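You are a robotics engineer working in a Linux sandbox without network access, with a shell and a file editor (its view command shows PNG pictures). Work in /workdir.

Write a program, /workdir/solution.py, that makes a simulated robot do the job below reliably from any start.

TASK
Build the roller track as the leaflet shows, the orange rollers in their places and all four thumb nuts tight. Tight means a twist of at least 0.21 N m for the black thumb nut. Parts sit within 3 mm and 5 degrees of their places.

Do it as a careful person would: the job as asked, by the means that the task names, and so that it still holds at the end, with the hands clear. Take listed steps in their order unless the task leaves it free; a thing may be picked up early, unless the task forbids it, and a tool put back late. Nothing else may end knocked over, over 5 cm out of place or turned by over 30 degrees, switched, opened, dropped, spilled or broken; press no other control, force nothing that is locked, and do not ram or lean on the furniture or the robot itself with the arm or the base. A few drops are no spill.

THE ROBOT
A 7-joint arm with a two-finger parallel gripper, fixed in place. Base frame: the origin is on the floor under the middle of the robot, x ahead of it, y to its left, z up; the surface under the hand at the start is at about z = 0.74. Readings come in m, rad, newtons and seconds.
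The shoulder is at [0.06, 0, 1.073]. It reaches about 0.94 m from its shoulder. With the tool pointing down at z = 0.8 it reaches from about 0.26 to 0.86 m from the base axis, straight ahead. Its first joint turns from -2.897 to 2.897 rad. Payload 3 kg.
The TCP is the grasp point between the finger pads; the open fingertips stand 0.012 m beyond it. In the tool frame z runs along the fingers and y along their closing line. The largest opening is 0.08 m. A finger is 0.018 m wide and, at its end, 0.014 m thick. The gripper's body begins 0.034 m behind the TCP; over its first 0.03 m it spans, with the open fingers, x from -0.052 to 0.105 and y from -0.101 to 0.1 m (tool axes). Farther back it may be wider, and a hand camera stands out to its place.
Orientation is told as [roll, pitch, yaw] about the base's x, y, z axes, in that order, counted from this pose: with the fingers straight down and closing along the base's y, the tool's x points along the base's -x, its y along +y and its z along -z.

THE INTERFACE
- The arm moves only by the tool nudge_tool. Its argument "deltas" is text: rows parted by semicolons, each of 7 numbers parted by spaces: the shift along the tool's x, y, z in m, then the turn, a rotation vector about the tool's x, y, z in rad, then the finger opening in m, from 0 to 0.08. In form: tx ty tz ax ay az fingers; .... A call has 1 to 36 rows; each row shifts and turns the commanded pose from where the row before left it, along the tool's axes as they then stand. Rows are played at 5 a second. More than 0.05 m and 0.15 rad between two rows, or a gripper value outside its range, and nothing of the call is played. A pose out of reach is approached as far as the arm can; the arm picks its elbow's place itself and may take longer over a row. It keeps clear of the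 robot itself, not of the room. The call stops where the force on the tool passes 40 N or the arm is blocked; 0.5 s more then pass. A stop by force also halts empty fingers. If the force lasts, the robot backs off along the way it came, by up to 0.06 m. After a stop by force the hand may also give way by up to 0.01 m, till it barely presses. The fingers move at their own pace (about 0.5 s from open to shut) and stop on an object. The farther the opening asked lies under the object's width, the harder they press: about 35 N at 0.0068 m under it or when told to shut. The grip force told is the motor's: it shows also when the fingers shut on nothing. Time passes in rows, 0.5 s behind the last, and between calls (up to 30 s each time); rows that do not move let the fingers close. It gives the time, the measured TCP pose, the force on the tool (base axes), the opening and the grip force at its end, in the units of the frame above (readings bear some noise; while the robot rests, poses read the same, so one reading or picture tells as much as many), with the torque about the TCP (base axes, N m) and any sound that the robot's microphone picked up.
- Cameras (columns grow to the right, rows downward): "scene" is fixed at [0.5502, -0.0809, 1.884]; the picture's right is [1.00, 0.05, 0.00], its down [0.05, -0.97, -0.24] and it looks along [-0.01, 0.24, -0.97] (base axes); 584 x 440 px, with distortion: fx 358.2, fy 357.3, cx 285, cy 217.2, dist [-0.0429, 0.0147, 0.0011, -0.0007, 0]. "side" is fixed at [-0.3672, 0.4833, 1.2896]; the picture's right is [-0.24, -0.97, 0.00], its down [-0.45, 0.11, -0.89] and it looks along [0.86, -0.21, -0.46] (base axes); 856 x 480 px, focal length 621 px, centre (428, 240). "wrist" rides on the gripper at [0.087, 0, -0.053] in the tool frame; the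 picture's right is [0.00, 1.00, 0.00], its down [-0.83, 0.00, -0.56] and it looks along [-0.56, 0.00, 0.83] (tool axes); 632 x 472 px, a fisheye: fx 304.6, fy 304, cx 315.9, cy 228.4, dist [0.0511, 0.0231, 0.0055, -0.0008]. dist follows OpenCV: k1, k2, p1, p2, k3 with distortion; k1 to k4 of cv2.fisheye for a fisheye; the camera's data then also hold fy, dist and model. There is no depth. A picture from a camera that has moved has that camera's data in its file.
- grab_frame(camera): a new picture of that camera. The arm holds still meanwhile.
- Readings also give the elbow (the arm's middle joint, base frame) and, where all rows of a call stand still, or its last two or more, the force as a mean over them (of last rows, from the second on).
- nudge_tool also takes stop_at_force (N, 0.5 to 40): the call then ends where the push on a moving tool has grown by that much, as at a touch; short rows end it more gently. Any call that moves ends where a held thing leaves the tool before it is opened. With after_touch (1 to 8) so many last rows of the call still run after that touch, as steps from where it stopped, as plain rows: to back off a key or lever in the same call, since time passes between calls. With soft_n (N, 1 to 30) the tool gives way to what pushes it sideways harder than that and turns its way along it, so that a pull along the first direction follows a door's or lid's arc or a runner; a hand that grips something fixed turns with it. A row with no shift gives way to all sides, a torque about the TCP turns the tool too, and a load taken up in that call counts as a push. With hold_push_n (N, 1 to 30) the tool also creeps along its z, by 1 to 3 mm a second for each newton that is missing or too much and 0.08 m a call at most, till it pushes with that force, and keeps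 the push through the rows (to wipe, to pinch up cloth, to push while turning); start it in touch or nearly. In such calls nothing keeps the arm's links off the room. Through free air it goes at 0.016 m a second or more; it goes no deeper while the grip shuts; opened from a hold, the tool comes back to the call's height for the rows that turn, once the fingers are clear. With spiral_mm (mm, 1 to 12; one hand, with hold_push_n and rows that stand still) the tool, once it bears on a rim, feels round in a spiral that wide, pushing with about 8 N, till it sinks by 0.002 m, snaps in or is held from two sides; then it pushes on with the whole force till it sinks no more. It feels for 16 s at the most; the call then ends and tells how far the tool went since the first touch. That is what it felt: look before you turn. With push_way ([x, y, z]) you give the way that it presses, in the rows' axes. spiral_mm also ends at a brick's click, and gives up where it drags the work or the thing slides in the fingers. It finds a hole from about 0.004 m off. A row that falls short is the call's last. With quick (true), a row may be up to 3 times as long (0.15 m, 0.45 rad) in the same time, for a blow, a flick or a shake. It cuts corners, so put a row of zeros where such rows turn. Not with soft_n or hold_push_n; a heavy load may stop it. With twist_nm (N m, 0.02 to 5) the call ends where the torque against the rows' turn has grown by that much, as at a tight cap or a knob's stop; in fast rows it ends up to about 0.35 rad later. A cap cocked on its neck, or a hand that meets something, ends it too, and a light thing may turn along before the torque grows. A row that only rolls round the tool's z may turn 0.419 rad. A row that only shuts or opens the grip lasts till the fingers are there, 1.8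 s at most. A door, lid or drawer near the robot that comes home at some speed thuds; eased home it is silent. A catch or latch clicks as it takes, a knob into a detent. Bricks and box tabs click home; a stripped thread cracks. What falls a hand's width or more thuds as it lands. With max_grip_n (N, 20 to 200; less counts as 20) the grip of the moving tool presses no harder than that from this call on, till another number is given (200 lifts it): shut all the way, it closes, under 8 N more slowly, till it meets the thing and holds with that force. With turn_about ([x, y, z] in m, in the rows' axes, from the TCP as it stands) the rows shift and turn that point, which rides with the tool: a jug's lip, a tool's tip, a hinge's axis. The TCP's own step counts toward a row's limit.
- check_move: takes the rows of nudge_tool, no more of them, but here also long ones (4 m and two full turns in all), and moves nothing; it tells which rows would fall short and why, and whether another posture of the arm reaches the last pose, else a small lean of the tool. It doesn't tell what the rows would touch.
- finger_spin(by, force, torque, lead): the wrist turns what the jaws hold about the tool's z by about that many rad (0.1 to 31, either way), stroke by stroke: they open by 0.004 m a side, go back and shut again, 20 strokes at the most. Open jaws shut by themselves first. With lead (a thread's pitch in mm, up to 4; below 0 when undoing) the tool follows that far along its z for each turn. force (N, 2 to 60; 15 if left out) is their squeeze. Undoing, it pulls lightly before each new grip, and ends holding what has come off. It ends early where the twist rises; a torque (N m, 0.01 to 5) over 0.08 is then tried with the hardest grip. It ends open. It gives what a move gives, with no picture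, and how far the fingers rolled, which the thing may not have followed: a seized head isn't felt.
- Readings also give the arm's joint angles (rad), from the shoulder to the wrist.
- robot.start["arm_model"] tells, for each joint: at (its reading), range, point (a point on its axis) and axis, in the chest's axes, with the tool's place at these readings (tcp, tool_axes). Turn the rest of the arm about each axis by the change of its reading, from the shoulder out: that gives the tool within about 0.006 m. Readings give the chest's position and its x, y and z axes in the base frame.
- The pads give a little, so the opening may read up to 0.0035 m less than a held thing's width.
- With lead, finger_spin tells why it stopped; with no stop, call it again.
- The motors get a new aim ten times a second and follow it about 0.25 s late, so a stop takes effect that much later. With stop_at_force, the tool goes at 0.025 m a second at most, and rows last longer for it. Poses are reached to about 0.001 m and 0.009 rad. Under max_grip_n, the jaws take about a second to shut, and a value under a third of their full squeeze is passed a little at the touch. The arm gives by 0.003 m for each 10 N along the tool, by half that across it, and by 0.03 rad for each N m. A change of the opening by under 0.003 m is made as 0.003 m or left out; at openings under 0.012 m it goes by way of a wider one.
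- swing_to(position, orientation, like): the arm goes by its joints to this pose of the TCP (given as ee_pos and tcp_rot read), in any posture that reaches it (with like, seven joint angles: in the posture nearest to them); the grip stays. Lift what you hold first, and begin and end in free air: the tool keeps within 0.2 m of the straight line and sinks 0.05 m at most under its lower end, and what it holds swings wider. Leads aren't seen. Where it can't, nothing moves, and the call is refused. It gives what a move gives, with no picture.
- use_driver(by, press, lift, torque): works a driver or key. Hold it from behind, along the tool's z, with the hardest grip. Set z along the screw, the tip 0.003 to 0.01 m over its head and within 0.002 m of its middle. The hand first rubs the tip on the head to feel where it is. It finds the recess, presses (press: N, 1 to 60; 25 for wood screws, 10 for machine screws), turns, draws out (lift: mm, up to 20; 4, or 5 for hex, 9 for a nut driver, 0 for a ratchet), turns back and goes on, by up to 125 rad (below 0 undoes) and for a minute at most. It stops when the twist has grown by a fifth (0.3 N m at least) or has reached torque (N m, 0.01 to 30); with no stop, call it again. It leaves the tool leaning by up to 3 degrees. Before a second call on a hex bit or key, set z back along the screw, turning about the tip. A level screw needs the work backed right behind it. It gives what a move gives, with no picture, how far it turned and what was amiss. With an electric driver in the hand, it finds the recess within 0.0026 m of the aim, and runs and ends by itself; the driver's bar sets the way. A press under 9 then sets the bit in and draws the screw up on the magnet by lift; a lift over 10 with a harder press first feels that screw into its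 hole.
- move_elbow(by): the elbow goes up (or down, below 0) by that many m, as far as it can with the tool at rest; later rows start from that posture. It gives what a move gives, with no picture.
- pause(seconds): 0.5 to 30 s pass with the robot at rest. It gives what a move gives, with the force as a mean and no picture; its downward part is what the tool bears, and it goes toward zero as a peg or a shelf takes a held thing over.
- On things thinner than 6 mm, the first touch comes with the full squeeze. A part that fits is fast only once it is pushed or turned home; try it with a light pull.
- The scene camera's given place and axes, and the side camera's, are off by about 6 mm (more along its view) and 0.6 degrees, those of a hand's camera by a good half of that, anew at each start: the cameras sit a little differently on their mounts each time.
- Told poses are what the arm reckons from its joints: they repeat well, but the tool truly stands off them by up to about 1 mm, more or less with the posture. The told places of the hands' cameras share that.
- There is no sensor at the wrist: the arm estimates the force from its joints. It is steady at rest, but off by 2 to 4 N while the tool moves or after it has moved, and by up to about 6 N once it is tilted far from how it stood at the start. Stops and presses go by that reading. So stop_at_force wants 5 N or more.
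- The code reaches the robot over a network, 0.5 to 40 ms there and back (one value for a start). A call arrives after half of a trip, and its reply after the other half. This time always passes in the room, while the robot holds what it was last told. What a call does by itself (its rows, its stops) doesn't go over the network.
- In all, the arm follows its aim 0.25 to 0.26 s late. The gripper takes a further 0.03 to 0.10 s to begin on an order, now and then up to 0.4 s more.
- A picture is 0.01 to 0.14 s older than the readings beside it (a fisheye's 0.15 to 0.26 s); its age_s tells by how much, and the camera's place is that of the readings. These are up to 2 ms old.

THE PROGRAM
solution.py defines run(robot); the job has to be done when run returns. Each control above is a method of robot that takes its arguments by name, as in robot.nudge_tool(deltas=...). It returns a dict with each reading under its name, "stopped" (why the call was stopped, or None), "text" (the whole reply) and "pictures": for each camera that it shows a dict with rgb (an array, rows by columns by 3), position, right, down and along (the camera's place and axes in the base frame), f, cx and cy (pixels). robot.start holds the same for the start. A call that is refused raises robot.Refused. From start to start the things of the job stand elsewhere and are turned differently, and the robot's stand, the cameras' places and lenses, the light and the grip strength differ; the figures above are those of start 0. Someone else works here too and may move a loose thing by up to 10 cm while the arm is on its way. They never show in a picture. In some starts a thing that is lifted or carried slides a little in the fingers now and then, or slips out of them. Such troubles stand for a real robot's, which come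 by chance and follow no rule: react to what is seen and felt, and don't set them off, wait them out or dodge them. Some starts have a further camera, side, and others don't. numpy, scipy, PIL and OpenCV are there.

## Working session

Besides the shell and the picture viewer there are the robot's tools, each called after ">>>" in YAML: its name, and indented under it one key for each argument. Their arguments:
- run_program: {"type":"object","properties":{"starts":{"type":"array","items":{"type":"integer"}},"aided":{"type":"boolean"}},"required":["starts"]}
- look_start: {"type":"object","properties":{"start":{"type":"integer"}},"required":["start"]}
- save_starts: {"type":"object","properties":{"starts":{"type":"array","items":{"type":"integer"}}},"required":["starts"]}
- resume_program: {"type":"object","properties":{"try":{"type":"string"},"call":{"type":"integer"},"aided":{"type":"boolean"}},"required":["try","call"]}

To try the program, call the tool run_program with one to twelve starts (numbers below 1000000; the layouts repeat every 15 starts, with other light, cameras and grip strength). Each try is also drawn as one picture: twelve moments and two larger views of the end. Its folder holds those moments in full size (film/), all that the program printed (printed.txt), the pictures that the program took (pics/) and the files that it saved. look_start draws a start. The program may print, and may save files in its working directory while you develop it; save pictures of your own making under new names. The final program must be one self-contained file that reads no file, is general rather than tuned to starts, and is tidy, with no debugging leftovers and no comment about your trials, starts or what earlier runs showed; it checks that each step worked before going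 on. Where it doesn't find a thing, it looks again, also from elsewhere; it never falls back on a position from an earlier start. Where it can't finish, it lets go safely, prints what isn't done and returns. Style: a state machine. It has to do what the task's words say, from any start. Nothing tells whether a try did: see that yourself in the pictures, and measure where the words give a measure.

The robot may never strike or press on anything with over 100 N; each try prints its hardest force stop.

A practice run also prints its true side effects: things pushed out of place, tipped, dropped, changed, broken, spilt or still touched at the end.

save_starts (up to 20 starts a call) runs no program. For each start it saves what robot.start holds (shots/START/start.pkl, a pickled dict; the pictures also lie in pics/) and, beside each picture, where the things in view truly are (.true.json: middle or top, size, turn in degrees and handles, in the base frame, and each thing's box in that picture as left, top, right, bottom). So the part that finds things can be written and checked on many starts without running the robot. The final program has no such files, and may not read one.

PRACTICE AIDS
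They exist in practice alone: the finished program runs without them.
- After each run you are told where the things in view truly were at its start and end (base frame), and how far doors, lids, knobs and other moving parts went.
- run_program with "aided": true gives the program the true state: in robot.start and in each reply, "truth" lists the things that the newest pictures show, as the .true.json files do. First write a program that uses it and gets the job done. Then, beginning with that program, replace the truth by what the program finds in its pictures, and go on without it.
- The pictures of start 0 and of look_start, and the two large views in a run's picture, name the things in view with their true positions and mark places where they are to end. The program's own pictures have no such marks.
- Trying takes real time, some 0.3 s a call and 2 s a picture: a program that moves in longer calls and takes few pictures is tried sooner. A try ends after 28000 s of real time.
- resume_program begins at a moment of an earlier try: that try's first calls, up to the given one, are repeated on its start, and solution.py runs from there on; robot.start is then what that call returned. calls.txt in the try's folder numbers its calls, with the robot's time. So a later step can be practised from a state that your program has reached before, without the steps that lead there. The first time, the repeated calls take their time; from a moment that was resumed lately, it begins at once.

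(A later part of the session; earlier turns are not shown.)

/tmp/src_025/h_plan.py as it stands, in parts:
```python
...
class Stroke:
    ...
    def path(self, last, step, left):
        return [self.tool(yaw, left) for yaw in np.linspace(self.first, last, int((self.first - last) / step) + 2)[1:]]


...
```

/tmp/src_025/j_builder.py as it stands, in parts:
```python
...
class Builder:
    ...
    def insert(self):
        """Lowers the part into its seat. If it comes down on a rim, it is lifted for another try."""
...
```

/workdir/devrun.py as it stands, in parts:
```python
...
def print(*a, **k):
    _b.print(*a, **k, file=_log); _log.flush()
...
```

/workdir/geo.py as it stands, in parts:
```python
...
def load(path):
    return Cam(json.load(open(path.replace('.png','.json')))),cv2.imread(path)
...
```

>>> run_program:
  starts: [60,61,62,63,64,65,66,67,68,69,70,71]

```text
start 60: the program ran to its end; ended at 1420 s after 798 calls; force stops 0; side effects: none; picture: runs/025_start60/film.png
truly, at the start (base frame, m): track frame middle [0.593, 0.303, 0.789], turned -42.0 degrees; grey track roller middle [0.248, 0.436, 0.766], turned 46.0 degrees; grey track roller middle [0.31, 0.499, 0.766], turned 46.0 degrees; grey track roller middle [0.341, 0.53, 0.766], turned 46.0 degrees; grey track roller middle [0.402, 0.593, 0.766], turned 46.0 degrees; orange brake roller middle [0.279, 0.468, 0.766], turned 46.0 degrees; grey track roller middle [0.433, 0.625, 0.766], turned 46.0 degrees; orange brake roller middle [0.372, 0.562, 0.766], turned 46.0 degrees; axle keeper middle [0.757, 0.104, 0.757], turned 28.0 degrees; yellow guide rail middle [0.804, 0.016, 0.76], turned 28.0 degrees; axle keeper middle [0.781, 0.06, 0.757], turned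 28.0 degrees; yellow guide rail middle [0.828, -0.028, 0.76], turned 28.0 degrees; red end stop middle [0.852, -0.075, 0.784], turned 28.0 degrees; white spacer middle [0.483, 0.067, 0.751], turned -81.0 degrees; white spacer middle [0.479, 0.196, 0.749], turned -43.0 degrees; white spacer middle [0.55, 0.136, 0.751], turned 137.0 degrees
truly, at the end (base frame, m): track frame middle [0.593, 0.303, 0.789], turned -42.0 degrees; grey track roller middle [0.553, 0.338, 0.779], turned -42.0 degrees; grey track roller middle [0.587, 0.308, 0.779], turned -42.0 degrees; grey track roller middle [0.488, 0.396, 0.779], turned -42.0 degrees; grey track roller middle [0.652, 0.25, 0.779], turned -42.0 degrees; orange brake roller middle [0.685, 0.22, 0.779], turned -42.0 degrees; grey track roller middle [0.521, 0.366, 0.779], turned -42.0 degrees; orange brake roller middle [0.619, 0.278, 0.779], turned -42.0 degrees; axle keeper middle [0.518, 0.232, 0.788], turned 138.0 degrees; yellow guide rail middle [0.656, 0.385, 0.819], turned 138.0 degrees; axle keeper middle [0.656, 0.385, 0.788], turned 138.0 degrees; yellow guide rail middle [0.519, 0.231, 0.819], turned 138.0 degrees; red end stop middle [0.705, 0.203, 0.794], turned 48.0 degrees; white spacer middle [0.738, 0.312, 0.802], turned -62.0 degrees; white spacer middle [0.436, 0.305, 0.802], turned -27.0 degrees; white spacer middle [0.6, 0.158, 0.802], turned 125.0 degrees
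The track is built, and its four thumb nuts are tight.

start 61: the program ran to its end; ended at 1451 s after 838 calls; force stops 0; side effects: none; picture: runs/025_start61/film.png
truly, at the start (base frame, m): track frame middle [0.63, 0.411, 0.789], turned -45.0 degrees; grey track roller middle [0.282, 0.547, 0.766], turned 54.0 degrees; grey track roller middle [0.333, 0.619, 0.766], turned 54.0 degrees; grey track roller middle [0.359, 0.654, 0.766], turned 54.0 degrees; grey track roller middle [0.41, 0.726, 0.766], turned 54.0 degrees; orange brake roller middle [0.308, 0.583, 0.766], turned 54.0 degrees; grey track roller middle [0.436, 0.762, 0.766], turned 54.0 degrees; orange brake roller middle [0.385, 0.69, 0.766], turned 54.0 degrees; axle keeper middle [0.747, 0.158, 0.757], turned 63.0 degrees; yellow guide rail middle [0.836, 0.113, 0.76], turned 63.0 degrees; axle keeper middle [0.792, 0.135, 0.757], turned 63.0 degrees; yellow guide rail middle [0.881, 0.09, 0.76], turned 63.0 degrees; red end stop middle [0.928, 0.066, 0.784], turned 63.0 degrees; white spacer middle [0.476, 0.351, 0.751], turned 5.0 degrees; white spacer middle [0.565, 0.274, 0.751], turned -141.0 degrees; white spacer middle [0.488, 0.215, 0.749], turned 121.0 degrees
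truly, at the end (base frame, m): track frame middle [0.63, 0.409, 0.789], turned -45.0 degrees; grey track roller middle [0.685, 0.352, 0.779], turned 135.0 degrees; grey track roller middle [0.593, 0.447, 0.779], turned -45.0 degrees; grey track roller middle [0.624, 0.415, 0.779], turned -45.0 degrees; grey track roller middle [0.532, 0.51, 0.779], turned -45.0 degrees; orange brake roller middle [0.717, 0.321, 0.779], turned 135.0 degrees; grey track roller middle [0.562, 0.478, 0.779], turned -45.0 degrees; orange brake roller middle [0.655, 0.384, 0.779], turned -45.0 degrees; axle keeper middle [0.697, 0.487, 0.788], turned -45.0 degrees; yellow guide rail middle [0.551, 0.342, 0.819], turned 135.0 degrees; axle keeper middle [0.551, 0.342, 0.788], turned 135.0 degrees; yellow guide rail middle [0.698, 0.488, 0.819], turned -45.0 degrees; red end stop middle [0.735, 0.303, 0.794], turned 45.0 degrees; white spacer middle [0.628, 0.264, 0.802], turned 4.0 degrees; white spacer middle [0.473, 0.421, 0.802], turned -127.0 degrees; white spacer middle [0.62, 0.567, 0.802], turned -151.0 degrees
The track is built, and its four thumb nuts are tight.

start 62: the program ran to its end; ended at 1492 s after 873 calls; force stops 0; side effects: none; picture: runs/025_start62/film.png
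truly, at the start (base frame, m): track frame middle [0.437, -0.432, 0.789], turned -144.0 degrees; grey track roller middle [0.5, -0.056, 0.766], turned -34.0 degrees; grey track roller middle [0.573, -0.105, 0.766], turned -34.0 degrees; grey track roller middle [0.61, -0.129, 0.766], turned -34.0 degrees; grey track roller middle [0.683, -0.178, 0.766], turned -34.0 degrees; orange brake roller middle [0.537, -0.08, 0.766], turned -34.0 degrees; grey track roller middle [0.719, -0.203, 0.766], turned -34.0 degrees; orange brake roller middle [0.646, -0.154, 0.766], turned -34.0 degrees; axle keeper middle [0.211, -0.525, 0.757], turned -45.0 degrees; yellow guide rail middle [0.14, -0.595, 0.76], turned -45.0 degrees; axle keeper middle [0.175, -0.56, 0.757], turned -45.0 degrees; yellow guide rail middle [-0.016, -0.687, 0.746], turned 122.0 degrees; red end stop middle [0.067, -0.668, 0.784], turned -45.0 degrees; white spacer middle [0.232, -0.244, 0.751], turned 27.0 degrees; white spacer middle [0.36, -0.261, 0.749], turned -128.0 degrees; white spacer middle [0.214, -0.409, 0.751], turned -177.0 degrees
truly, at the end (base frame, m): track frame middle [0.436, -0.432, 0.789], turned -144.0 degrees; grey track roller middle [0.515, -0.375, 0.779], turned 36.0 degrees; grey track roller middle [0.551, -0.349, 0.779], turned -144.0 degrees; grey track roller middle [0.48, -0.4, 0.779], turned 36.0 degrees; grey track roller middle [0.373, -0.479, 0.779], turned -144.0 degrees; orange brake roller middle [0.337, -0.505, 0.779], turned -144.0 degrees; grey track roller middle [0.444, -0.427, 0.779], turned -144.0 degrees; orange brake roller middle [0.409, -0.452, 0.779], turned -144.0 degrees; axle keeper middle [0.505, -0.51, 0.788], turned 36.0 degrees; yellow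 guide rail middle [0.505, -0.51, 0.819], turned 36.0 degrees; axle keeper middle [0.384, -0.343, 0.788], turned 36.0 degrees; yellow guide rail middle [0.383, -0.344, 0.819], turned -144.0 degrees; red end stop middle [0.316, -0.52, 0.794], turned -54.0 degrees; white spacer middle [0.294, -0.408, 0.802], turned 18.0 degrees; white spacer middle [0.471, -0.278, 0.802], turned -72.0 degrees; white spacer middle [0.593, -0.445, 0.802], turned 142.0 degrees
The track is built, and its four thumb nuts are tight.

start 63: the program ran to its end; ended at 1614 s after 866 calls; force stops 0; side effects: none; picture: runs/025_start63/film.png
truly, at the start (base frame, m): track frame middle [0.564, 0.418, 0.789], turned 117.0 degrees; grey track roller middle [0.183, 0.517, 0.766], turned 43.0 degrees; grey track roller middle [0.247, 0.577, 0.766], turned 43.0 degrees; grey track roller middle [0.279, 0.607, 0.766], turned 43.0 degrees; grey track roller middle [0.343, 0.668, 0.766], turned 43.0 degrees; orange brake roller middle [0.215, 0.547, 0.766], turned 43.0 degrees; grey track roller middle [0.375, 0.698, 0.766], turned 43.0 degrees; orange brake roller middle [0.311, 0.637, 0.766], turned 43.0 degrees; axle keeper middle [0.678, 0.174, 0.757], turned 59.0 degrees; yellow guide rail middle [0.763, 0.123, 0.76], turned 59.0 degrees; axle keeper middle [0.721, 0.148, 0.757], turned 59.0 degrees; yellow guide rail middle [0.806, 0.097, 0.76], turned 59.0 degrees; red end stop middle [0.852, 0.069, 0.784], turned 59.0 degrees; white spacer middle [0.301, 0.395, 0.759], turned -45.0 degrees; white spacer middle [0.416, 0.209, 0.751], turned 145.0 degrees; white spacer middle [0.383, 0.325, 0.759], turned 112.0 degrees
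truly, at the end (base frame, m): track frame middle [0.563, 0.416, 0.789], turned 117.0 degrees; grey track roller middle [0.586, 0.369, 0.779], turned -63.0 degrees; grey track roller middle [0.567, 0.409, 0.779], turned -63.0 degrees; grey track roller middle [0.527, 0.486, 0.779], turned -63.0 degrees; grey track roller middle [0.627, 0.29, 0.779], turned -63.0 degrees; orange brake roller middle [0.547, 0.448, 0.779], turned -63.0 degrees; grey track roller middle [0.607, 0.33, 0.779], turned -63.0 degrees; orange brake roller middle [0.507, 0.526, 0.779], turned -63.0 degrees; axle keeper middle [0.475, 0.361, 0.788], turned 117.0 degrees; yellow guide rail middle [0.476, 0.362, 0.819], turned 117.0 degrees; axle keeper middle [0.659, 0.455, 0.788], turned 117.0 degrees; yellow guide rail middle [0.658, 0.454, 0.819], turned 117.0 degrees; red end stop middle [0.496, 0.549, 0.794], turned 27.0 degrees; white spacer middle [0.426, 0.46, 0.802], turned -48.0 degrees; white spacer middle [0.525, 0.263, 0.802], turned 106.0 degrees; white spacer middle [0.61, 0.552, 0.802], turned 63.0 degrees
The track is built, and its four thumb nuts are tight.

start 64: the program ran to its end; ended at 1669 s after 901 calls; force stops 0; side effects: none; picture: runs/025_start64/film.png
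truly, at the start (base frame, m): track frame middle [0.5, 0.333, 0.789], turned -45.0 degrees; grey track roller middle [0.127, 0.505, 0.766], turned 44.0 degrees; grey track roller middle [0.191, 0.566, 0.766], turned 44.0 degrees; grey track roller middle [0.222, 0.596, 0.766], turned 44.0 degrees; grey track roller middle [0.286, 0.657, 0.766], turned 44.0 degrees; orange brake roller middle [0.159, 0.535, 0.766], turned 44.0 degrees; grey track roller middle [0.317, 0.688, 0.766], turned 44.0 degrees; orange brake roller middle [0.254, 0.627, 0.766], turned 44.0 degrees; axle keeper middle [0.647, 0.186, 0.757], turned 42.0 degrees; yellow guide rail middle [0.715, 0.112, 0.76], turned 42.0 degrees; axle keeper middle [0.681, 0.149, 0.757], turned 42.0 degrees; yellow guide rail middle [0.738, 0.063, 0.76], turned -135.0 degrees; red end stop middle [0.784, 0.036, 0.784], turned 42.0 degrees; white spacer middle [0.365, 0.505, 0.751], turned -42.0 degrees; white spacer middle [0.135, 0.345, 0.751], turned 68.0 degrees; white spacer middle [0.509, 0.001, 0.751], turned 90.0 degrees
truly, at the end (base frame, m): track frame middle [0.5, 0.333, 0.789], turned -45.0 degrees; grey track roller middle [0.493, 0.338, 0.779], turned -45.0 degrees; grey track roller middle [0.462, 0.37, 0.779], turned -45.0 degrees; grey track roller middle [0.4, 0.433, 0.779], turned -45.0 degrees; grey track roller middle [0.556, 0.277, 0.779], turned -45.0 degrees; orange brake roller middle [0.524, 0.308, 0.779], turned -45.0 degrees; grey track roller middle [0.431, 0.401, 0.779], turned -45.0 degrees; orange brake roller middle [0.587, 0.246, 0.779], turned -45.0 degrees; axle keeper middle [0.42, 0.267, 0.788], turned 135.0 degrees; yellow guide rail middle [0.42, 0.266, 0.819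], turned 135.0 degrees; axle keeper middle [0.566, 0.412, 0.788], turned 135.0 degrees; yellow guide rail middle [0.567, 0.412, 0.819], turned -45.0 degrees; red end stop middle [0.605, 0.228, 0.794], turned 45.0 degrees; white spacer middle [0.498, 0.188, 0.802], turned -132.0 degrees; white spacer middle [0.343, 0.343, 0.802], turned 37.0 degrees; white spacer middle [0.488, 0.49, 0.802], turned -179.0 degrees
The track is built, and its four thumb nuts are tight.

start 65: the program ran to its end; ended at 1467 s after 822 calls; force stops 0; side effects: none; picture: runs/025_start65/film.png
truly, at the start (base frame, m): track frame middle [0.649, -0.156, 0.789], turned -94.0 degrees; grey track roller middle [0.484, 0.198, 0.766], turned -7.0 degrees; grey track roller middle [0.572, 0.187, 0.766], turned -7.0 degrees; grey track roller middle [0.615, 0.182, 0.766], turned -7.0 degrees; grey track roller middle [0.703, 0.171, 0.766], turned -7.0 degrees; orange brake roller middle [0.528, 0.192, 0.766], turned -7.0 degrees; grey track roller middle [0.746, 0.166, 0.766], turned -7.0 degrees; orange brake roller middle [0.659, 0.176, 0.766], turned -7.0 degrees; axle keeper middle [0.618, -0.421, 0.757], turned -14.0 degrees; yellow guide rail middle [0.594, -0.518, 0.76], turned -14.0 degrees; axle keeper middle [0.606, -0.469, 0.757], turned -14.0 degrees; yellow guide rail middle [0.581, -0.566, 0.76], turned -14.0 degrees; red end stop middle [0.569, -0.618, 0.784], turned -14.0 degrees; white spacer middle [0.391, -0.002, 0.751], turned -54.0 degrees; white spacer middle [0.497, -0.125, 0.751], turned 33.0 degrees; white spacer middle [0.423, 0.071, 0.751], turned 82.0 degrees
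truly, at the end (base frame, m): track frame middle [0.648, -0.159, 0.789], turned -94.0 degrees; grey track roller middle [0.649, -0.149, 0.779], turned -94.0 degrees; grey track roller middle [0.655, -0.062, 0.779], turned 86.0 degrees; grey track roller middle [0.643, -0.237, 0.779], turned -94.0 degrees; grey track roller middle [0.652, -0.106, 0.779], turned -94.0 degrees; orange brake roller middle [0.646, -0.193, 0.779], turned -94.0 degrees; grey track roller middle [0.658, -0.018, 0.779], turned -94.0 degrees; orange brake roller middle [0.64, -0.281, 0.779], turned -94.0 degrees; axle keeper middle [0.546, -0.143, 0.788], turned 86.0 degrees; yellow guide rail middle [0.752, -0.155, 0.819], turned 86.0 degrees; axle keeper middle [0.752, -0.156, 0.788], turned 86.0 degrees; yellow guide rail middle [0.546, -0.143, 0.819], turned 86.0 degrees; red end stop middle [0.638, -0.307, 0.794], turned -4.0 degrees; white spacer middle [0.744, -0.266, 0.802], turned -73.0 degrees; white spacer middle [0.553, -0.034, 0.802], turned 47.0 degrees; white spacer middle [0.538, -0.253, 0.802], turned 66.0 degrees
The track is built, and its four thumb nuts are tight.

start 66: the program ran to its end; ended at 1368 s after 779 calls; force stops 0; side effects: none; picture: runs/025_start66/film.png
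truly, at the start (base frame, m): track frame middle [0.474, 0.459, 0.789], turned -45.0 degrees; grey track roller middle [0.06, 0.576, 0.766], turned 41.0 degrees; grey track roller middle [0.127, 0.633, 0.766], turned 41.0 degrees; grey track roller middle [0.16, 0.662, 0.766], turned 41.0 degrees; grey track roller middle [0.227, 0.72, 0.766], turned 41.0 degrees; orange brake roller middle [0.094, 0.604, 0.766], turned 41.0 degrees; grey track roller middle [0.26, 0.749, 0.766], turned 41.0 degrees; orange brake roller middle [0.193, 0.691, 0.766], turned 41.0 degrees; axle keeper middle [0.613, 0.217, 0.757], turned 69.0 degrees; yellow guide rail middle [0.707, 0.182, 0.76], turned 69.0 degrees; axle keeper middle [0.66, 0.2, 0.757], turned 69.0 degrees; yellow guide rail middle [0.754, 0.164, 0.76], turned 69.0 degrees; red end stop middle [0.803, 0.146, 0.784], turned 69.0 degrees; white spacer middle [0.007, 0.539, 0.751], turned -1.0 degrees; white spacer middle [0.198, 0.484, 0.751], turned 93.0 degrees; white spacer middle [0.469, 0.26, 0.751], turned -133.0 degrees
truly, at the end (base frame, m): track frame middle [0.475, 0.456, 0.789], turned -45.0 degrees; grey track roller middle [0.53, 0.399, 0.779], turned 135.0 degrees; grey track roller middle [0.376, 0.556, 0.779], turned -45.0 degrees; grey track roller middle [0.437, 0.493, 0.779], turned -45.0 degrees; grey track roller middle [0.407, 0.524, 0.779], turned -45.0 degrees; orange brake roller middle [0.5, 0.431, 0.779], turned -45.0 degrees; grey track roller middle [0.468, 0.462, 0.779], turned 135.0 degrees; orange brake roller middle [0.562, 0.369, 0.779], turned 135.0 degrees; axle keeper middle [0.542, 0.535, 0.788], turned 135.0 degrees; yellow guide rail middle [0.542, 0.535, 0.819],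 turned 135.0 degrees; axle keeper middle [0.396, 0.389, 0.788], turned 135.0 degrees; yellow guide rail middle [0.396, 0.389, 0.819], turned 135.0 degrees; red end stop middle [0.58, 0.35, 0.794], turned 45.0 degrees; white spacer middle [0.473, 0.311, 0.802], turned -46.0 degrees; white spacer middle [0.619, 0.457, 0.802], turned 108.0 degrees; white spacer middle [0.319, 0.468, 0.802], turned -134.0 degrees
The track is built, and its four thumb nuts are tight.

start 67: the program ran to its end; ended at 1774 s after 926 calls; force stops 0; side effects: none; picture: runs/025_start67/film.png
truly, at the start (base frame, m): track frame middle [0.581, 0.352, 0.789], turned -38.0 degrees; grey track roller middle [0.232, 0.53, 0.766], turned 49.0 degrees; grey track roller middle [0.29, 0.597, 0.766], turned 49.0 degrees; grey track roller middle [0.319, 0.63, 0.766], turned 49.0 degrees; grey track roller middle [0.376, 0.697, 0.766], turned 49.0 degrees; orange brake roller middle [0.261, 0.564, 0.766], turned 49.0 degrees; grey track roller middle [0.405, 0.73, 0.766], turned 49.0 degrees; orange brake roller middle [0.347, 0.664, 0.766], turned 49.0 degrees; axle keeper middle [0.698, 0.134, 0.757], turned 31.0 degrees; yellow guide rail middle [0.75, 0.049, 0.76], turned 31.0 degrees; axle keeper middle [0.724, 0.091, 0.757], turned 31.0 degrees; yellow guide rail middle [0.776, 0.006, 0.76], turned 31.0 degrees; red end stop middle [0.803, -0.04, 0.784], turned 31.0 degrees; white spacer middle [0.458, 0.236, 0.751], turned -66.0 degrees; white spacer middle [0.566, 0.0, 0.751], turned 91.0 degrees; white spacer middle [0.318, 0.23, 0.751], turned 27.0 degrees
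truly, at the end (base frame, m): track frame middle [0.581, 0.351, 0.789], turned -39.0 degrees; grey track roller middle [0.506, 0.411, 0.779], turned 141.0 degrees; grey track roller middle [0.642, 0.301, 0.779], turned 141.0 degrees; grey track roller middle [0.539, 0.384, 0.779], turned -39.0 degrees; grey track roller middle [0.471, 0.438, 0.779], turned -39.0 degrees; orange brake roller middle [0.677, 0.273, 0.779], turned -39.0 degrees; grey track roller middle [0.574, 0.356, 0.779], turned -39.0 degrees; orange brake roller middle [0.608, 0.328, 0.779], turned -39.0 degrees; axle keeper middle [0.509, 0.276, 0.788], turned -39.0 degrees; yellow guide rail middle [0.639, 0.437, 0.819], turned 141.0 degrees; axle keeper middle [0.64, 0.437, 0.788], turned 141.0 degrees; yellow guide rail middle [0.51, 0.275, 0.819], turned 141.0 degrees; red end stop middle [0.697, 0.257, 0.794], turned 51.0 degrees; white spacer middle [0.553, 0.505, 0.802], turned -44.0 degrees; white spacer middle [0.724, 0.367, 0.802], turned 111.0 degrees; white spacer middle [0.595, 0.207, 0.802], turned 18.0 degrees
The track is built, and its four thumb nuts are tight.

start 68: the program ran to its end; ended at 1471 s after 826 calls; force stops 0; side effects: none; picture: runs/025_start68/film.png
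truly, at the start (base frame, m): track frame middle [0.47, 0.395, 0.789], turned -46.0 degrees; grey track roller middle [0.07, 0.501, 0.766], turned 42.0 degrees; grey track roller middle [0.135, 0.561, 0.766], turned 42.0 degrees; grey track roller middle [0.168, 0.59, 0.766], turned 42.0 degrees; grey track roller middle [0.233, 0.65, 0.766], turned 42.0 degrees; orange brake roller middle [0.103, 0.531, 0.766], turned 42.0 degrees; grey track roller middle [0.265, 0.679, 0.766], turned 42.0 degrees; orange brake roller middle [0.2, 0.62, 0.766], turned 42.0 degrees; axle keeper middle [0.57, 0.168, 0.757], turned 40.0 degrees; yellow guide rail middle [0.635, 0.092, 0.76], turned 40.0 degrees; axle keeper middle [0.602, 0.13, 0.757], turned 40.0 degrees; yellow guide rail middle [0.667, 0.054, 0.76], turned 40.0 degrees; red end stop middle [0.702, 0.013, 0.784], turned 40.0 degrees; white spacer middle [0.232, 0.406, 0.751], turned 104.0 degrees; white spacer middle [0.284, 0.271, 0.759], turned 67.0 degrees; white spacer middle [0.305, 0.229, 0.759], turned 27.0 degrees
truly, at the end (base frame, m): track frame middle [0.47, 0.394, 0.789], turned -46.0 degrees; grey track roller middle [0.464, 0.401, 0.779], turned -46.0 degrees; grey track roller middle [0.434, 0.433, 0.779], turned -46.0 degrees; grey track roller middle [0.372, 0.496, 0.779], turned -46.0 degrees; grey track roller middle [0.404, 0.465, 0.779], turned 134.0 degrees; orange brake roller middle [0.555, 0.305, 0.779], turned -46.0 degrees; grey track roller middle [0.526, 0.337, 0.779], turned -46.0 degrees; orange brake roller middle [0.495, 0.369, 0.779], turned -46.0 degrees; axle keeper middle [0.539, 0.472, 0.788], turned 134.0 degrees; yellow guide rail middle [0.538, 0.473, 0.819],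 turned 134.0 degrees; axle keeper middle [0.39, 0.328, 0.788], turned 134.0 degrees; yellow guide rail middle [0.389, 0.329, 0.819], turned 134.0 degrees; red end stop middle [0.574, 0.287, 0.794], turned 44.0 degrees; white spacer middle [0.314, 0.408, 0.802], turned 132.0 degrees; white spacer middle [0.615, 0.393, 0.802], turned 38.0 degrees; white spacer middle [0.463, 0.551, 0.802], turned -33.0 degrees
The track is built, and its four thumb nuts are tight.

start 69: the program ran to its end; ended at 1444 s after 815 calls; force stops 0; side effects: none; picture: runs/025_start69/film.png
truly, at the start (base frame, m): track frame middle [0.621, 0.329, 0.789], turned 142.0 degrees; grey track roller middle [0.253, 0.457, 0.766], turned 52.0 degrees; grey track roller middle [0.307, 0.527, 0.766], turned 52.0 degrees; grey track roller middle [0.334, 0.561, 0.766], turned 52.0 degrees; grey track roller middle [0.388, 0.631, 0.766], turned 52.0 degrees; orange brake roller middle [0.28, 0.492, 0.766], turned 52.0 degrees; grey track roller middle [0.415, 0.665, 0.766], turned 52.0 degrees; orange brake roller middle [0.361, 0.596, 0.766], turned 52.0 degrees; axle keeper middle [0.701, 0.105, 0.757], turned 45.0 degrees; yellow guide rail middle [0.772, 0.034, 0.76], turned 45.0 degrees; axle keeper middle [0.737, 0.069, 0.757], turned 45.0 degrees; yellow guide rail middle [0.911, -0.107, 0.746], turned -141.0 degrees; red end stop middle [0.845, -0.039, 0.784], turned 45.0 degrees; white spacer middle [0.382, 0.272, 0.759], turned -46.0 degrees; white spacer middle [0.545, 0.001, 0.751], turned -176.0 degrees; white spacer middle [0.445, 0.265, 0.751], turned 121.0 degrees
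truly, at the end (base frame, m): track frame middle [0.621, 0.328, 0.789], turned 142.0 degrees; grey track roller middle [0.732, 0.242, 0.779], turned -38.0 degrees; grey track roller middle [0.697, 0.267, 0.779], turned -38.0 degrees; grey track roller middle [0.628, 0.323, 0.779], turned -38.0 degrees; grey track roller middle [0.662, 0.294, 0.779], turned -38.0 degrees; orange brake roller middle [0.523, 0.403, 0.779], turned -38.0 degrees; grey track roller middle [0.559, 0.376, 0.779], turned -38.0 degrees; orange brake roller middle [0.594, 0.349, 0.779], turned -38.0 degrees; axle keeper middle [0.565, 0.24, 0.788], turned -38.0 degrees; yellow guide rail middle [0.692, 0.403, 0.819], turned 142.0 degrees; axle keeper middle [0.692, 0.403, 0.788], turned 142.0 degrees; yellow guide rail middle [0.565, 0.242, 0.819], turned 142.0 degrees; red end stop middle [0.503, 0.418, 0.794], turned 52.0 degrees; white spacer middle [0.651, 0.173, 0.802], turned -70.0 degrees; white spacer middle [0.477, 0.308, 0.802], turned -165.0 degrees; white spacer middle [0.778, 0.335, 0.802], turned 127.0 degrees
The track is built, and its four thumb nuts are tight.

start 70: the program ran to its end; ended at 1492 s after 882 calls; force stops 0; side effects: none; picture: runs/025_start70/film.png
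truly, at the start (base frame, m): track frame middle [0.648, 0.415, 0.789], turned -46.0 degrees; grey track roller middle [0.211, 0.554, 0.766], turned 32.0 degrees; grey track roller middle [0.286, 0.601, 0.766], turned 32.0 degrees; grey track roller middle [0.323, 0.624, 0.766], turned 32.0 degrees; grey track roller middle [0.397, 0.672, 0.766], turned 32.0 degrees; orange brake roller middle [0.248, 0.577, 0.766], turned 32.0 degrees; grey track roller middle [0.434, 0.695, 0.766], turned 32.0 degrees; orange brake roller middle [0.36, 0.648, 0.766], turned 32.0 degrees; axle keeper middle [0.796, 0.23, 0.757], turned 26.0 degrees; yellow guide rail middle [0.84, 0.14, 0.76], turned 26.0 degrees; axle keeper middle [0.818, 0.185, 0.757], turned 26.0 degrees; yellow guide rail middle [0.862, 0.095, 0.76], turned 26.0 degrees; red end stop middle [0.886, 0.048, 0.784], turned 26.0 degrees; white spacer middle [0.468, 0.377, 0.751], turned 106.0 degrees; white spacer middle [0.336, 0.376, 0.749], turned 126.0 degrees; white spacer middle [0.471, 0.535, 0.751], turned -147.0 degrees
truly, at the end (base frame, m): track frame middle [0.645, 0.414, 0.789], turned -46.0 degrees; grey track roller middle [0.639, 0.421, 0.779], turned -46.0 degrees; grey track roller middle [0.578, 0.484, 0.779], turned -46.0 degrees; grey track roller middle [0.608, 0.452, 0.779], turned -46.0 degrees; grey track roller middle [0.547, 0.516, 0.779], turned -46.0 degrees; orange brake roller middle [0.731, 0.326, 0.779], turned 134.0 degrees; grey track roller middle [0.701, 0.359, 0.779], turned -46.0 degrees; orange brake roller middle [0.67, 0.39, 0.779], turned -46.0 degrees; axle keeper middle [0.713, 0.493, 0.788], turned -46.0 degrees; yellow guide rail middle [0.564, 0.35, 0.819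], turned 134.0 degrees; axle keeper middle [0.565, 0.35, 0.788], turned 134.0 degrees; yellow guide rail middle [0.713, 0.493, 0.819], turned -46.0 degrees; red end stop middle [0.749, 0.308, 0.794], turned 44.0 degrees; white spacer middle [0.789, 0.414, 0.802], turned 90.0 degrees; white spacer middle [0.636, 0.572, 0.802], turned -132.0 degrees; white spacer middle [0.641, 0.27, 0.802], turned 122.0 degrees
The track is built, and its four thumb nuts are tight.

start 71: the program ran to its end; ended at 1348 s after 747 calls; force stops 0; side effects: none; picture: runs/025_start71/film.png
truly, at the start (base frame, m): track frame middle [0.558, 0.465, 0.789], turned -46.0 degrees; grey track roller middle [0.155, 0.622, 0.766], turned 40.0 degrees; grey track roller middle [0.223, 0.679, 0.766], turned 40.0 degrees; grey track roller middle [0.256, 0.707, 0.766], turned 40.0 degrees; grey track roller middle [0.323, 0.764, 0.766], turned 40.0 degrees; orange brake roller middle [0.189, 0.65, 0.766], turned 40.0 degrees; grey track roller middle [0.357, 0.792, 0.766], turned 40.0 degrees; orange brake roller middle [0.29, 0.736, 0.766], turned 40.0 degrees; axle keeper middle [0.648, 0.243, 0.757], turned 44.0 degrees; yellow guide rail middle [0.717, 0.17, 0.76], turned 44.0 degrees; axle keeper middle [0.683, 0.207, 0.757], turned 44.0 degrees; yellow guide rail middle [0.759, 0.138, 0.76], turned -140.0 degrees; red end stop middle [0.789, 0.096, 0.784], turned 44.0 degrees; white spacer middle [0.429, 0.252, 0.759], turned 133.0 degrees; white spacer middle [0.297, 0.33, 0.751], turned 156.0 degrees; white spacer middle [0.545, 0.068, 0.751], turned 157.0 degrees
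truly, at the end (base frame, m): track frame middle [0.557, 0.461, 0.789], turned -46.0 degrees; grey track roller middle [0.551, 0.468, 0.779], turned -46.0 degrees; grey track roller middle [0.49, 0.532, 0.779], turned -46.0 degrees; grey track roller middle [0.46, 0.564, 0.779], turned -46.0 degrees; grey track roller middle [0.521, 0.5, 0.779], turned -46.0 degrees; orange brake roller middle [0.642, 0.372, 0.779], turned -46.0 degrees; grey track roller middle [0.612, 0.405, 0.779], turned -46.0 degrees; orange brake roller middle [0.581, 0.436, 0.779], turned -46.0 degrees; axle keeper middle [0.476, 0.397, 0.788], turned -46.0 degrees; yellow guide rail middle [0.625, 0.54, 0.819], turned 134.0 degrees; axle keeper middle [0.625, 0.539, 0.788], turned 134.0 degrees; yellow guide rail middle [0.477, 0.398, 0.819], turned -46.0 degrees; red end stop middle [0.66, 0.354, 0.794], turned 44.0 degrees; white spacer middle [0.552, 0.318, 0.802], turned 118.0 degrees; white spacer middle [0.549, 0.618, 0.802], turned 171.0 degrees; white spacer middle [0.701, 0.46, 0.802], turned 156.0 degrees
The track is built, and its four thumb nuts are tight.
```

```bash
cd /workdir; ls runs/025_start67 runs/025_start67/film; head -c 700 runs/025_start67/calls.txt; echo; tail -n 22 runs/025_start67/calls.txt | cut -c1-220; ls runs/025_start67/pics | tail -3; python3 -c "
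from PIL import Image; import glob
for f in sorted(glob.glob('runs/025_start67/film/*'))[-3:]+['runs/025_start67/film.png']: print(f, Image.open(f).size)"
```

```text
runs/025_start67:
calls.txt
film
film.png
pics
printed.txt
solution.py

runs/025_start67/film:
00_0s.png
01_74s.png
02_122s.png
03_179s.png
04_252s.png
05_388s.png
06_564s.png
07_809s.png
08_1122s.png
09_1312s.png
10_1536s.png
11_1774s.png
1 6.9 s nudge_tool
2 7.0 s grab_frame
3 9.9 s nudge_tool
4 10.0 s grab_frame
5 12.9 s nudge_tool
6 13.0 s grab_frame
7 15.9 s nudge_tool
8 16.0 s grab_frame
9 18.9 s nudge_tool
10 19.0 s grab_frame
11 21.5 s nudge_tool
12 21.6 s grab_frame
13 25.9 s nudge_tool
14 26.0 s grab_frame
15 30.4 s nudge_tool
16 30.4 s grab_frame
17 34.8 s nudge_tool
18 34.8 s grab_frame
19 39.1 s nudge_tool
20 39.2 s grab_frame
21 74.1 s nudge_tool
22 74.2 s grab_frame
23 75.8 s nudge_tool
24 77.5 s nudge_tool
25 78.5 s nudge_tool
26 78.5 s grab_frame
27 79.6 s nudge_tool
28 84.2 s nudge_tool
29 84.3 s grab_frame
30 87.1 s nudge_tool
31 87.1 s grab_frame
32 88.9 s nudge_tool
33 91.0 s nudge_tool
34 91.9 s nudge_too
904 1746.9 s nudge_tool
905 1748.3 s nudge_tool
906 1749.6 s nudge_tool
907 1750.5 s nudge_tool
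908 1753.9 s nudge_tool
909 1754.7 s nudge_tool
910 1756.0 s nudge_tool
911 1757.0 s nudge_tool
912 1760.0 s nudge_tool
913 1761.0 s nudge_tool
914 1762.3 s nudge_tool
915 1763.7 s nudge_tool
916 1764.6 s nudge_tool
917 1765.5 s nudge_tool
918 1766.5 s nudge_tool
919 1767.2 s nudge_tool
920 1768.2 s nudge_tool
921 1769.5 s nudge_tool
922 1769.6 s grab_frame
923 1771.9 s nudge_tool
924 1772.0 s grab_frame
925 1774.1 s nudge_tool
979_wrist.png
981_wrist.json
981_wrist.png
runs/025_start67/film/09_1312s.png (640, 400)
runs/025_start67/film/10_1536s.png (640, 400)
runs/025_start67/film/11_1774s.png (640, 400)
runs/025_start67/film.png (1280, 1000)
```

View /workdir/runs/025_start67/film.png

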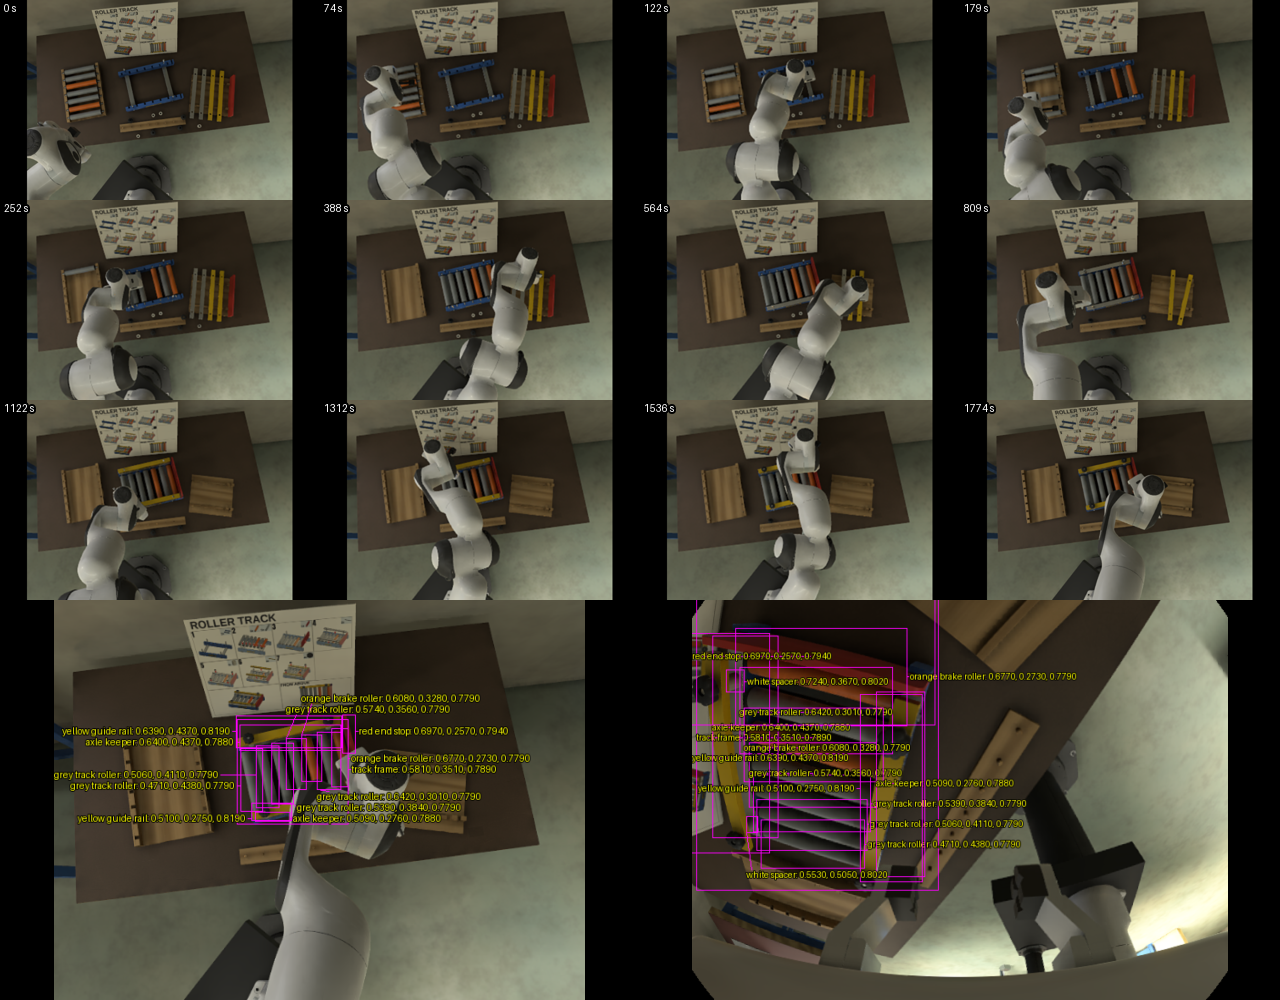

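```bash
cd /workdir && cat > t60.py <<'E'
import numpy as np
# mm: frame, end stop, keepers, rails, orange rollers (true end positions of run 025)
D={60:"593 303 705 203 518 232 656 385 656 385 519 231 685 220 619 278",61:"630 409 735 303 697 487 551 342 551 342 698 488 717 321 655 384",
62:"436 -432 316 -520 505 -510 384 -343 505 -510 383 -344 337 -505 409 -452",63:"563 416 496 549 475 361 659 455 476 362 658 454 507 526 547 448",
64:"500 333 605 228 420 267 566 412 420 266 567 412 587 246 524 308",65:"648 -159 638 -307 546 -143 752 -156 752 -155 546 -143 640 -281 646 -193",
66:"475 456 580 350 542 535 396 389 542 535 396 389 562 369 500 431",67:"581 351 697 257 509 276 640 437 639 437 510 275 677 273 608 328",
68:"470 394 574 287 539 472 390 328 538 473 389 329 555 305 495 369",69:"621 328 503 418 565 240 692 403 692 403 565 242 523 403 594 349",
70:"645 414 749 308 713 493 565 350 564 350 713 493 731 326 670 390",71:"557 461 660 354 476 397 625 539 625 540 477 398 642 372 581 436"}
for s,t in D.items():
    p=np.array(t.split(),float).reshape(-1,2)@[1,1j]; p=p[1:]-p[0]
    u=(p[1]-p[2]); u=u/abs(u)*1j; u*=np.sign((p[0]/u).real); q=p/u
    w=np.array([149,*[-9+103j*np.sign(z.imag) for z in q[1:5]],123,35])
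    print(s,'off mm: stop %.1f keepers %.1f %.1f rails %.1f %.1f orange %.1f %.1f'%tuple(abs(q-w)))
E
python3 t60.py; cat > t61.py <<'E'
import glob,json,os,sys,numpy as np
def pics(run):
    fs=sorted(glob.glob(f'runs/{run}/pics/*wrist.png'),key=lambda f:int(os.path.basename(f).split('_')[0]))
    return fs,[json.load(open(f[:-3]+'json')) for f in fs]
def surveys(js):
    hi=[j['position'][2]>0.985 and abs(j['along'][2]+0.927)<0.01 for j in js]; out=[]; k=0
    while k<len(hi):
        if sum(hi[k:k+10])>=9 and hi[k]: out.append(k); k+=10
        else: k+=1
    return out
if __name__=='__main__':
    for r in sorted(glob.glob(f'runs/{sys.argv[1]}_*')):
        fs,js=pics(r[5:]); print(r,len(fs),surveys(js))
E
python3 t61.py 025
```

```text
60 off mm: stop 1.4 keepers 0.9 0.9 rails 0.9 2.3 orange 0.9 1.6
61 off mm: stop 0.3 keepers 1.0 0.9 rails 0.9 1.3 orange 0.8 0.4
62 off mm: stop 0.9 keepers 1.3 1.2 rails 1.3 0.7 orange 1.0 1.4
63 off mm: stop 0.8 keepers 0.4 0.2 rails 1.1 1.2 orange 0.5 0.8
64 off mm: stop 0.7 keepers 0.6 0.7 rails 1.0 0.3 orange 0.4 0.7
65 off mm: stop 0.9 keepers 0.6 0.8 rails 1.6 0.6 orange 0.8 1.0
66 off mm: stop 0.7 keepers 0.6 0.6 rails 0.6 0.6 orange 0.0 0.4
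67 off mm: stop 0.4 keepers 0.8 1.1 rails 0.4 2.0 orange 0.7 0.9
68 off mm: stop 0.5 keepers 1.2 0.9 rails 1.0 0.7 orange 0.7 0.7
69 off mm: stop 1.6 keepers 1.2 0.9 rails 0.9 0.8 orange 1.1 0.8
70 off mm: stop 1.2 keepers 1.0 1.1 rails 1.3 1.0 orange 0.7 1.4
71 off mm: stop 0.9 keepers 0.6 0.6 rails 1.5 1.7 orange 0.1 0.4
runs/025_start60 159 [1]
runs/025_start61 159 [1]
runs/025_start62 177 [1]
runs/025_start63 191 [1, 102, 145]
runs/025_start64 201 [1, 85, 119]
runs/025_start65 177 [1, 97]
runs/025_start66 162 [1]
runs/025_start67 218 [1, 65, 91, 129, 155]
runs/025_start68 169 [1]
runs/025_start69 162 [1]
runs/025_start70 166 [1]
runs/025_start71 159 [1]
```

```bash
cd /workdir && cat > t62.py <<'E'
import cv2,sys,numpy as np
from t61 import *
def sheet(items,cols,out,w=300):
    ims=[]
    for run,k in items:
        fs,js=pics(run); im=cv2.convertScaleAbs(cv2.imread(fs[k]),alpha=1.5); im=cv2.resize(im,(w,w*3//4),interpolation=cv2.INTER_AREA)
        cv2.putText(im,f'{run[9:]} #{k}',(30,14),0,0.5,(0,255,255),1); ims.append(im)
    ims+=[0*ims[0]]*(-len(ims)%cols)
    cv2.imwrite(out,np.vstack([np.hstack(ims[i:i+cols]) for i in range(0,len(ims),cols)]))
if __name__=='__main__':
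    items=[]
    for a in sys.argv[2:]:
        s,ks=a.split(':'); items+=[(f'{sys.argv[1]}_start{s}',int(k)-d) for k in ks.split(',') for d in (3,2,1)]
    sheet(items,6,'v/ev.png',290)
E
python3 t62.py 025 63:102,145 64:85,119 65:97 67:65,91,129,155
```

```text
(no output)
```

View /workdir/v/ev.png

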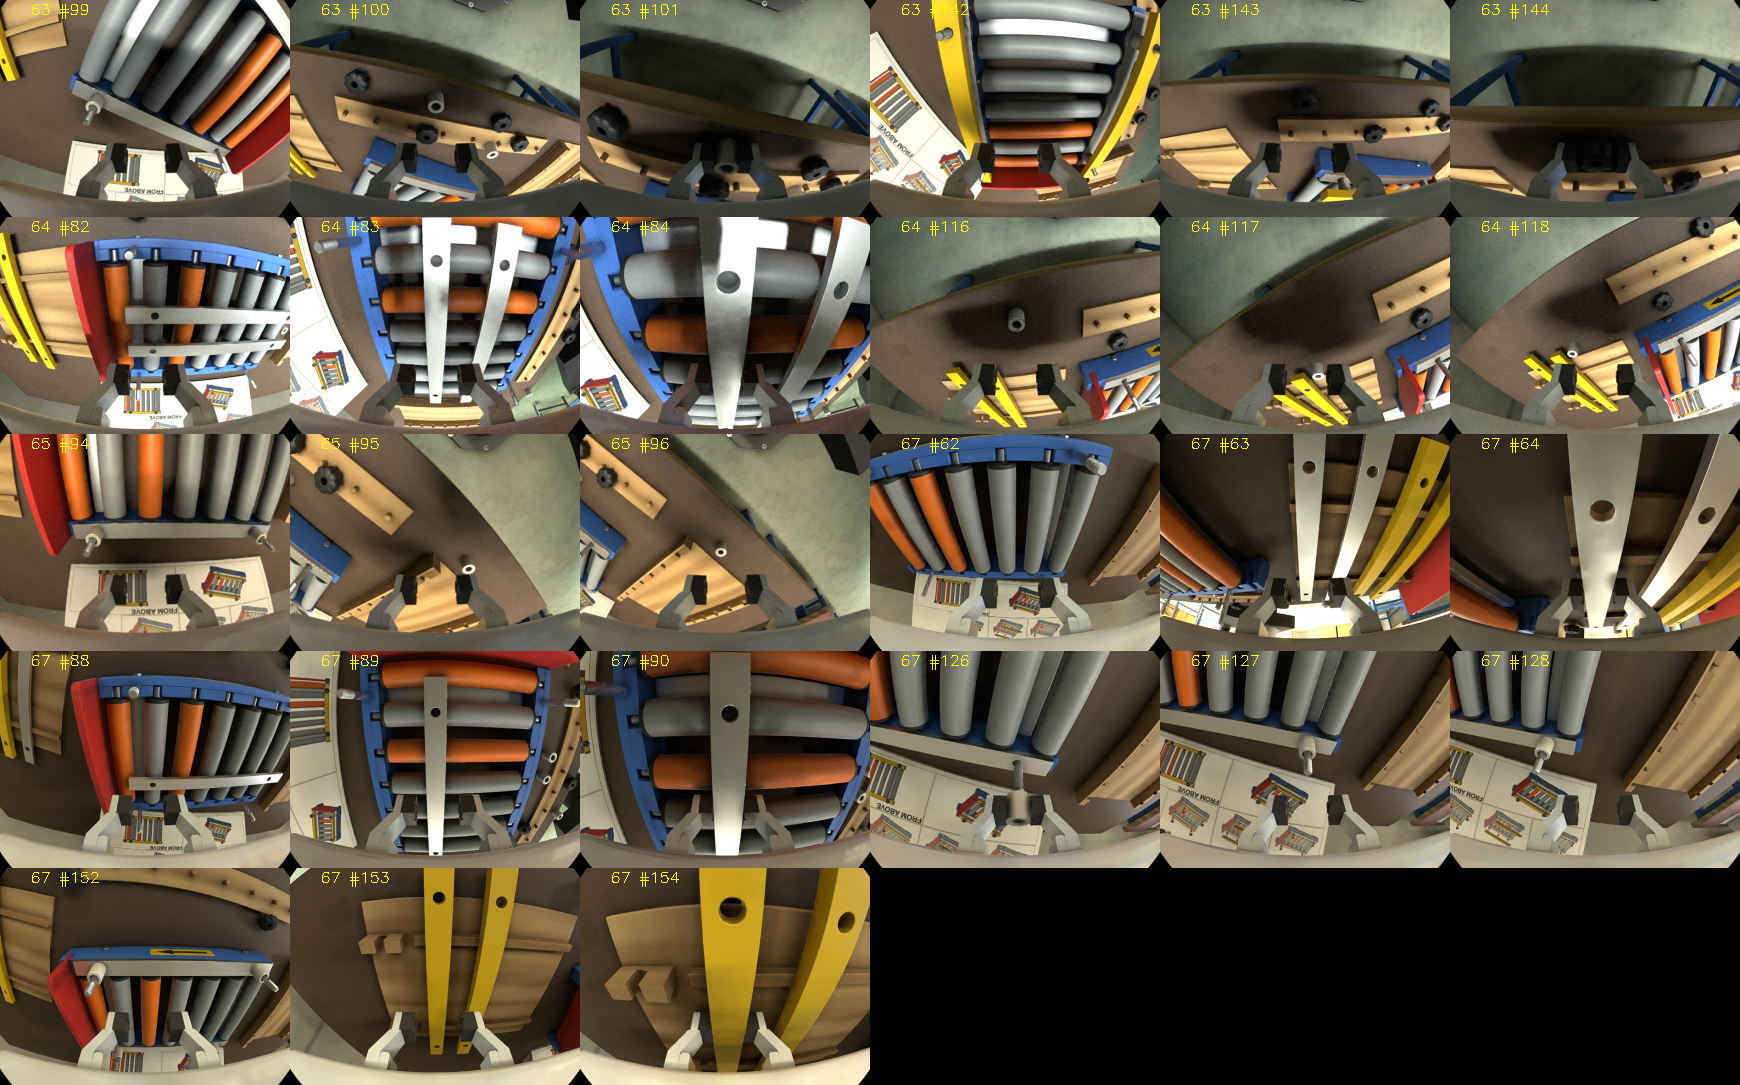

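```bash
cd /workdir; for f in $(grep -l '^!! \(carry\|align\|insert\)>SURVEY' runs/0{17,18,19,20,21,22,23,24}_*/log.txt 2>/dev/null); do grep -B4 '^!! \(carry\|align\|insert\)>SURVEY' $f | grep -v '^ *|' | sed -E 's/ F \[.*T \[[^]]*\]//; s/ J \[.*//; s/\] \[[^]]*\] w/] w/' | cut -c1-110 | sed "s/^/${f:5:11} /"; done | head -70; python3 - <<'E'
import sys; sys.path.insert(0,'/workdir')
import re
for s,ks in ((63,(101,144)),(64,(84,)),(67,(64,90,154))):
    L=[l.split() for l in open(f'/workdir/runs/025_start{s}/calls.txt')]; g=[i for i,l in enumerate(L) if l[-1]=='grab_frame']
    for k in ks: print(s,k,[l[1] for l in L[g[k-1]:g[k]+1]])
E
```

```text
018_start13    #218  2  t 330.6 [0.7767, 0.1879, 0.7828] w 0.0215 40.9 
018_start13    #219  23  t 331.7 [0.7771, 0.188, 0.8767] w 0.0 31.8 STOP
018_start13    #220  1  t 332.6 [0.7772, 0.1881, 0.8771] w 0.032 0.1 
018_start13 !! carry>SURVEY keeper @74
018_start13 --
018_start13    #407  2  t 618.9 [0.8527, 0.0592, 0.7875] w 0.0213 40.6 
018_start13    #408  23  t 620.4 [0.8446, 0.0743, 0.8786] w 0.0 29.4 STOP
018_start13    #409  1  t 621.4 [0.8446, 0.0746, 0.8788] w 0.034 0.1 
018_start13 !! carry>SURVEY rail @135
021_start29 == CARRY rail
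021_start29    #381  2  t 548.9 [0.7691, 0.0012, 0.7812] w 0.0 18.4 STOP
021_start29    #382  1  t 549.8 [0.7692, 0.0013, 0.7812] w 0.0339 0.1 
021_start29 !! carry>SURVEY rail @124
022_start47 == CARRY keeper
022_start47    #227  2  t 361.3 [0.4507, -0.4585, 0.8249] w 0.0 18.5 STOP
022_start47    #228  1  t 362.2 [0.4507, -0.4586, 0.8249] w 0.032 0.0 
022_start47 !! carry>SURVEY keeper @75
023_start57    fit_held @136 OK q 0.67 n 29:0.4 16:1.0 [-0.3 0.4 0.0 mm; -0.0 -0.0 -0.0 deg]
023_start57 == CARRY thumb nut
023_start57    #490  2  t 750.9 [0.4311, 0.149, 0.7802] w 0.0168 0.0 
023_start57    #491  1  t 751.8 [0.4312, 0.1491, 0.7804] w 0.0401 0.1 
023_start57 !! carry>SURVEY thumb nut @136
63 101 ['468.7', '469.8', '471.4', '472.3', '475.9', '477.2', '477.2']
63 144 ['685.1', '686.4', '687.4', '690.9', '692.0', '692.1']
64 84 ['397.9', '399.2', '400.4', '401.3', '405.7', '407.0', '407.0']
67 64 ['303.6', '304.7', '305.6', '312.2', '313.3', '313.4']
67 90 ['456.8', '457.9', '459.3', '460.2', '464.6', '465.8', '465.8']
67 154 ['791.7', '793.0', '794.4', '795.3', '798.1', '799.5', '799.5']sed: -e expression #1, char 17: unknown option to 's'
sed: -e expression #1, char 17: unknown option to 's'
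sed: -e expression #1, char 17: unknown option to 's'
```

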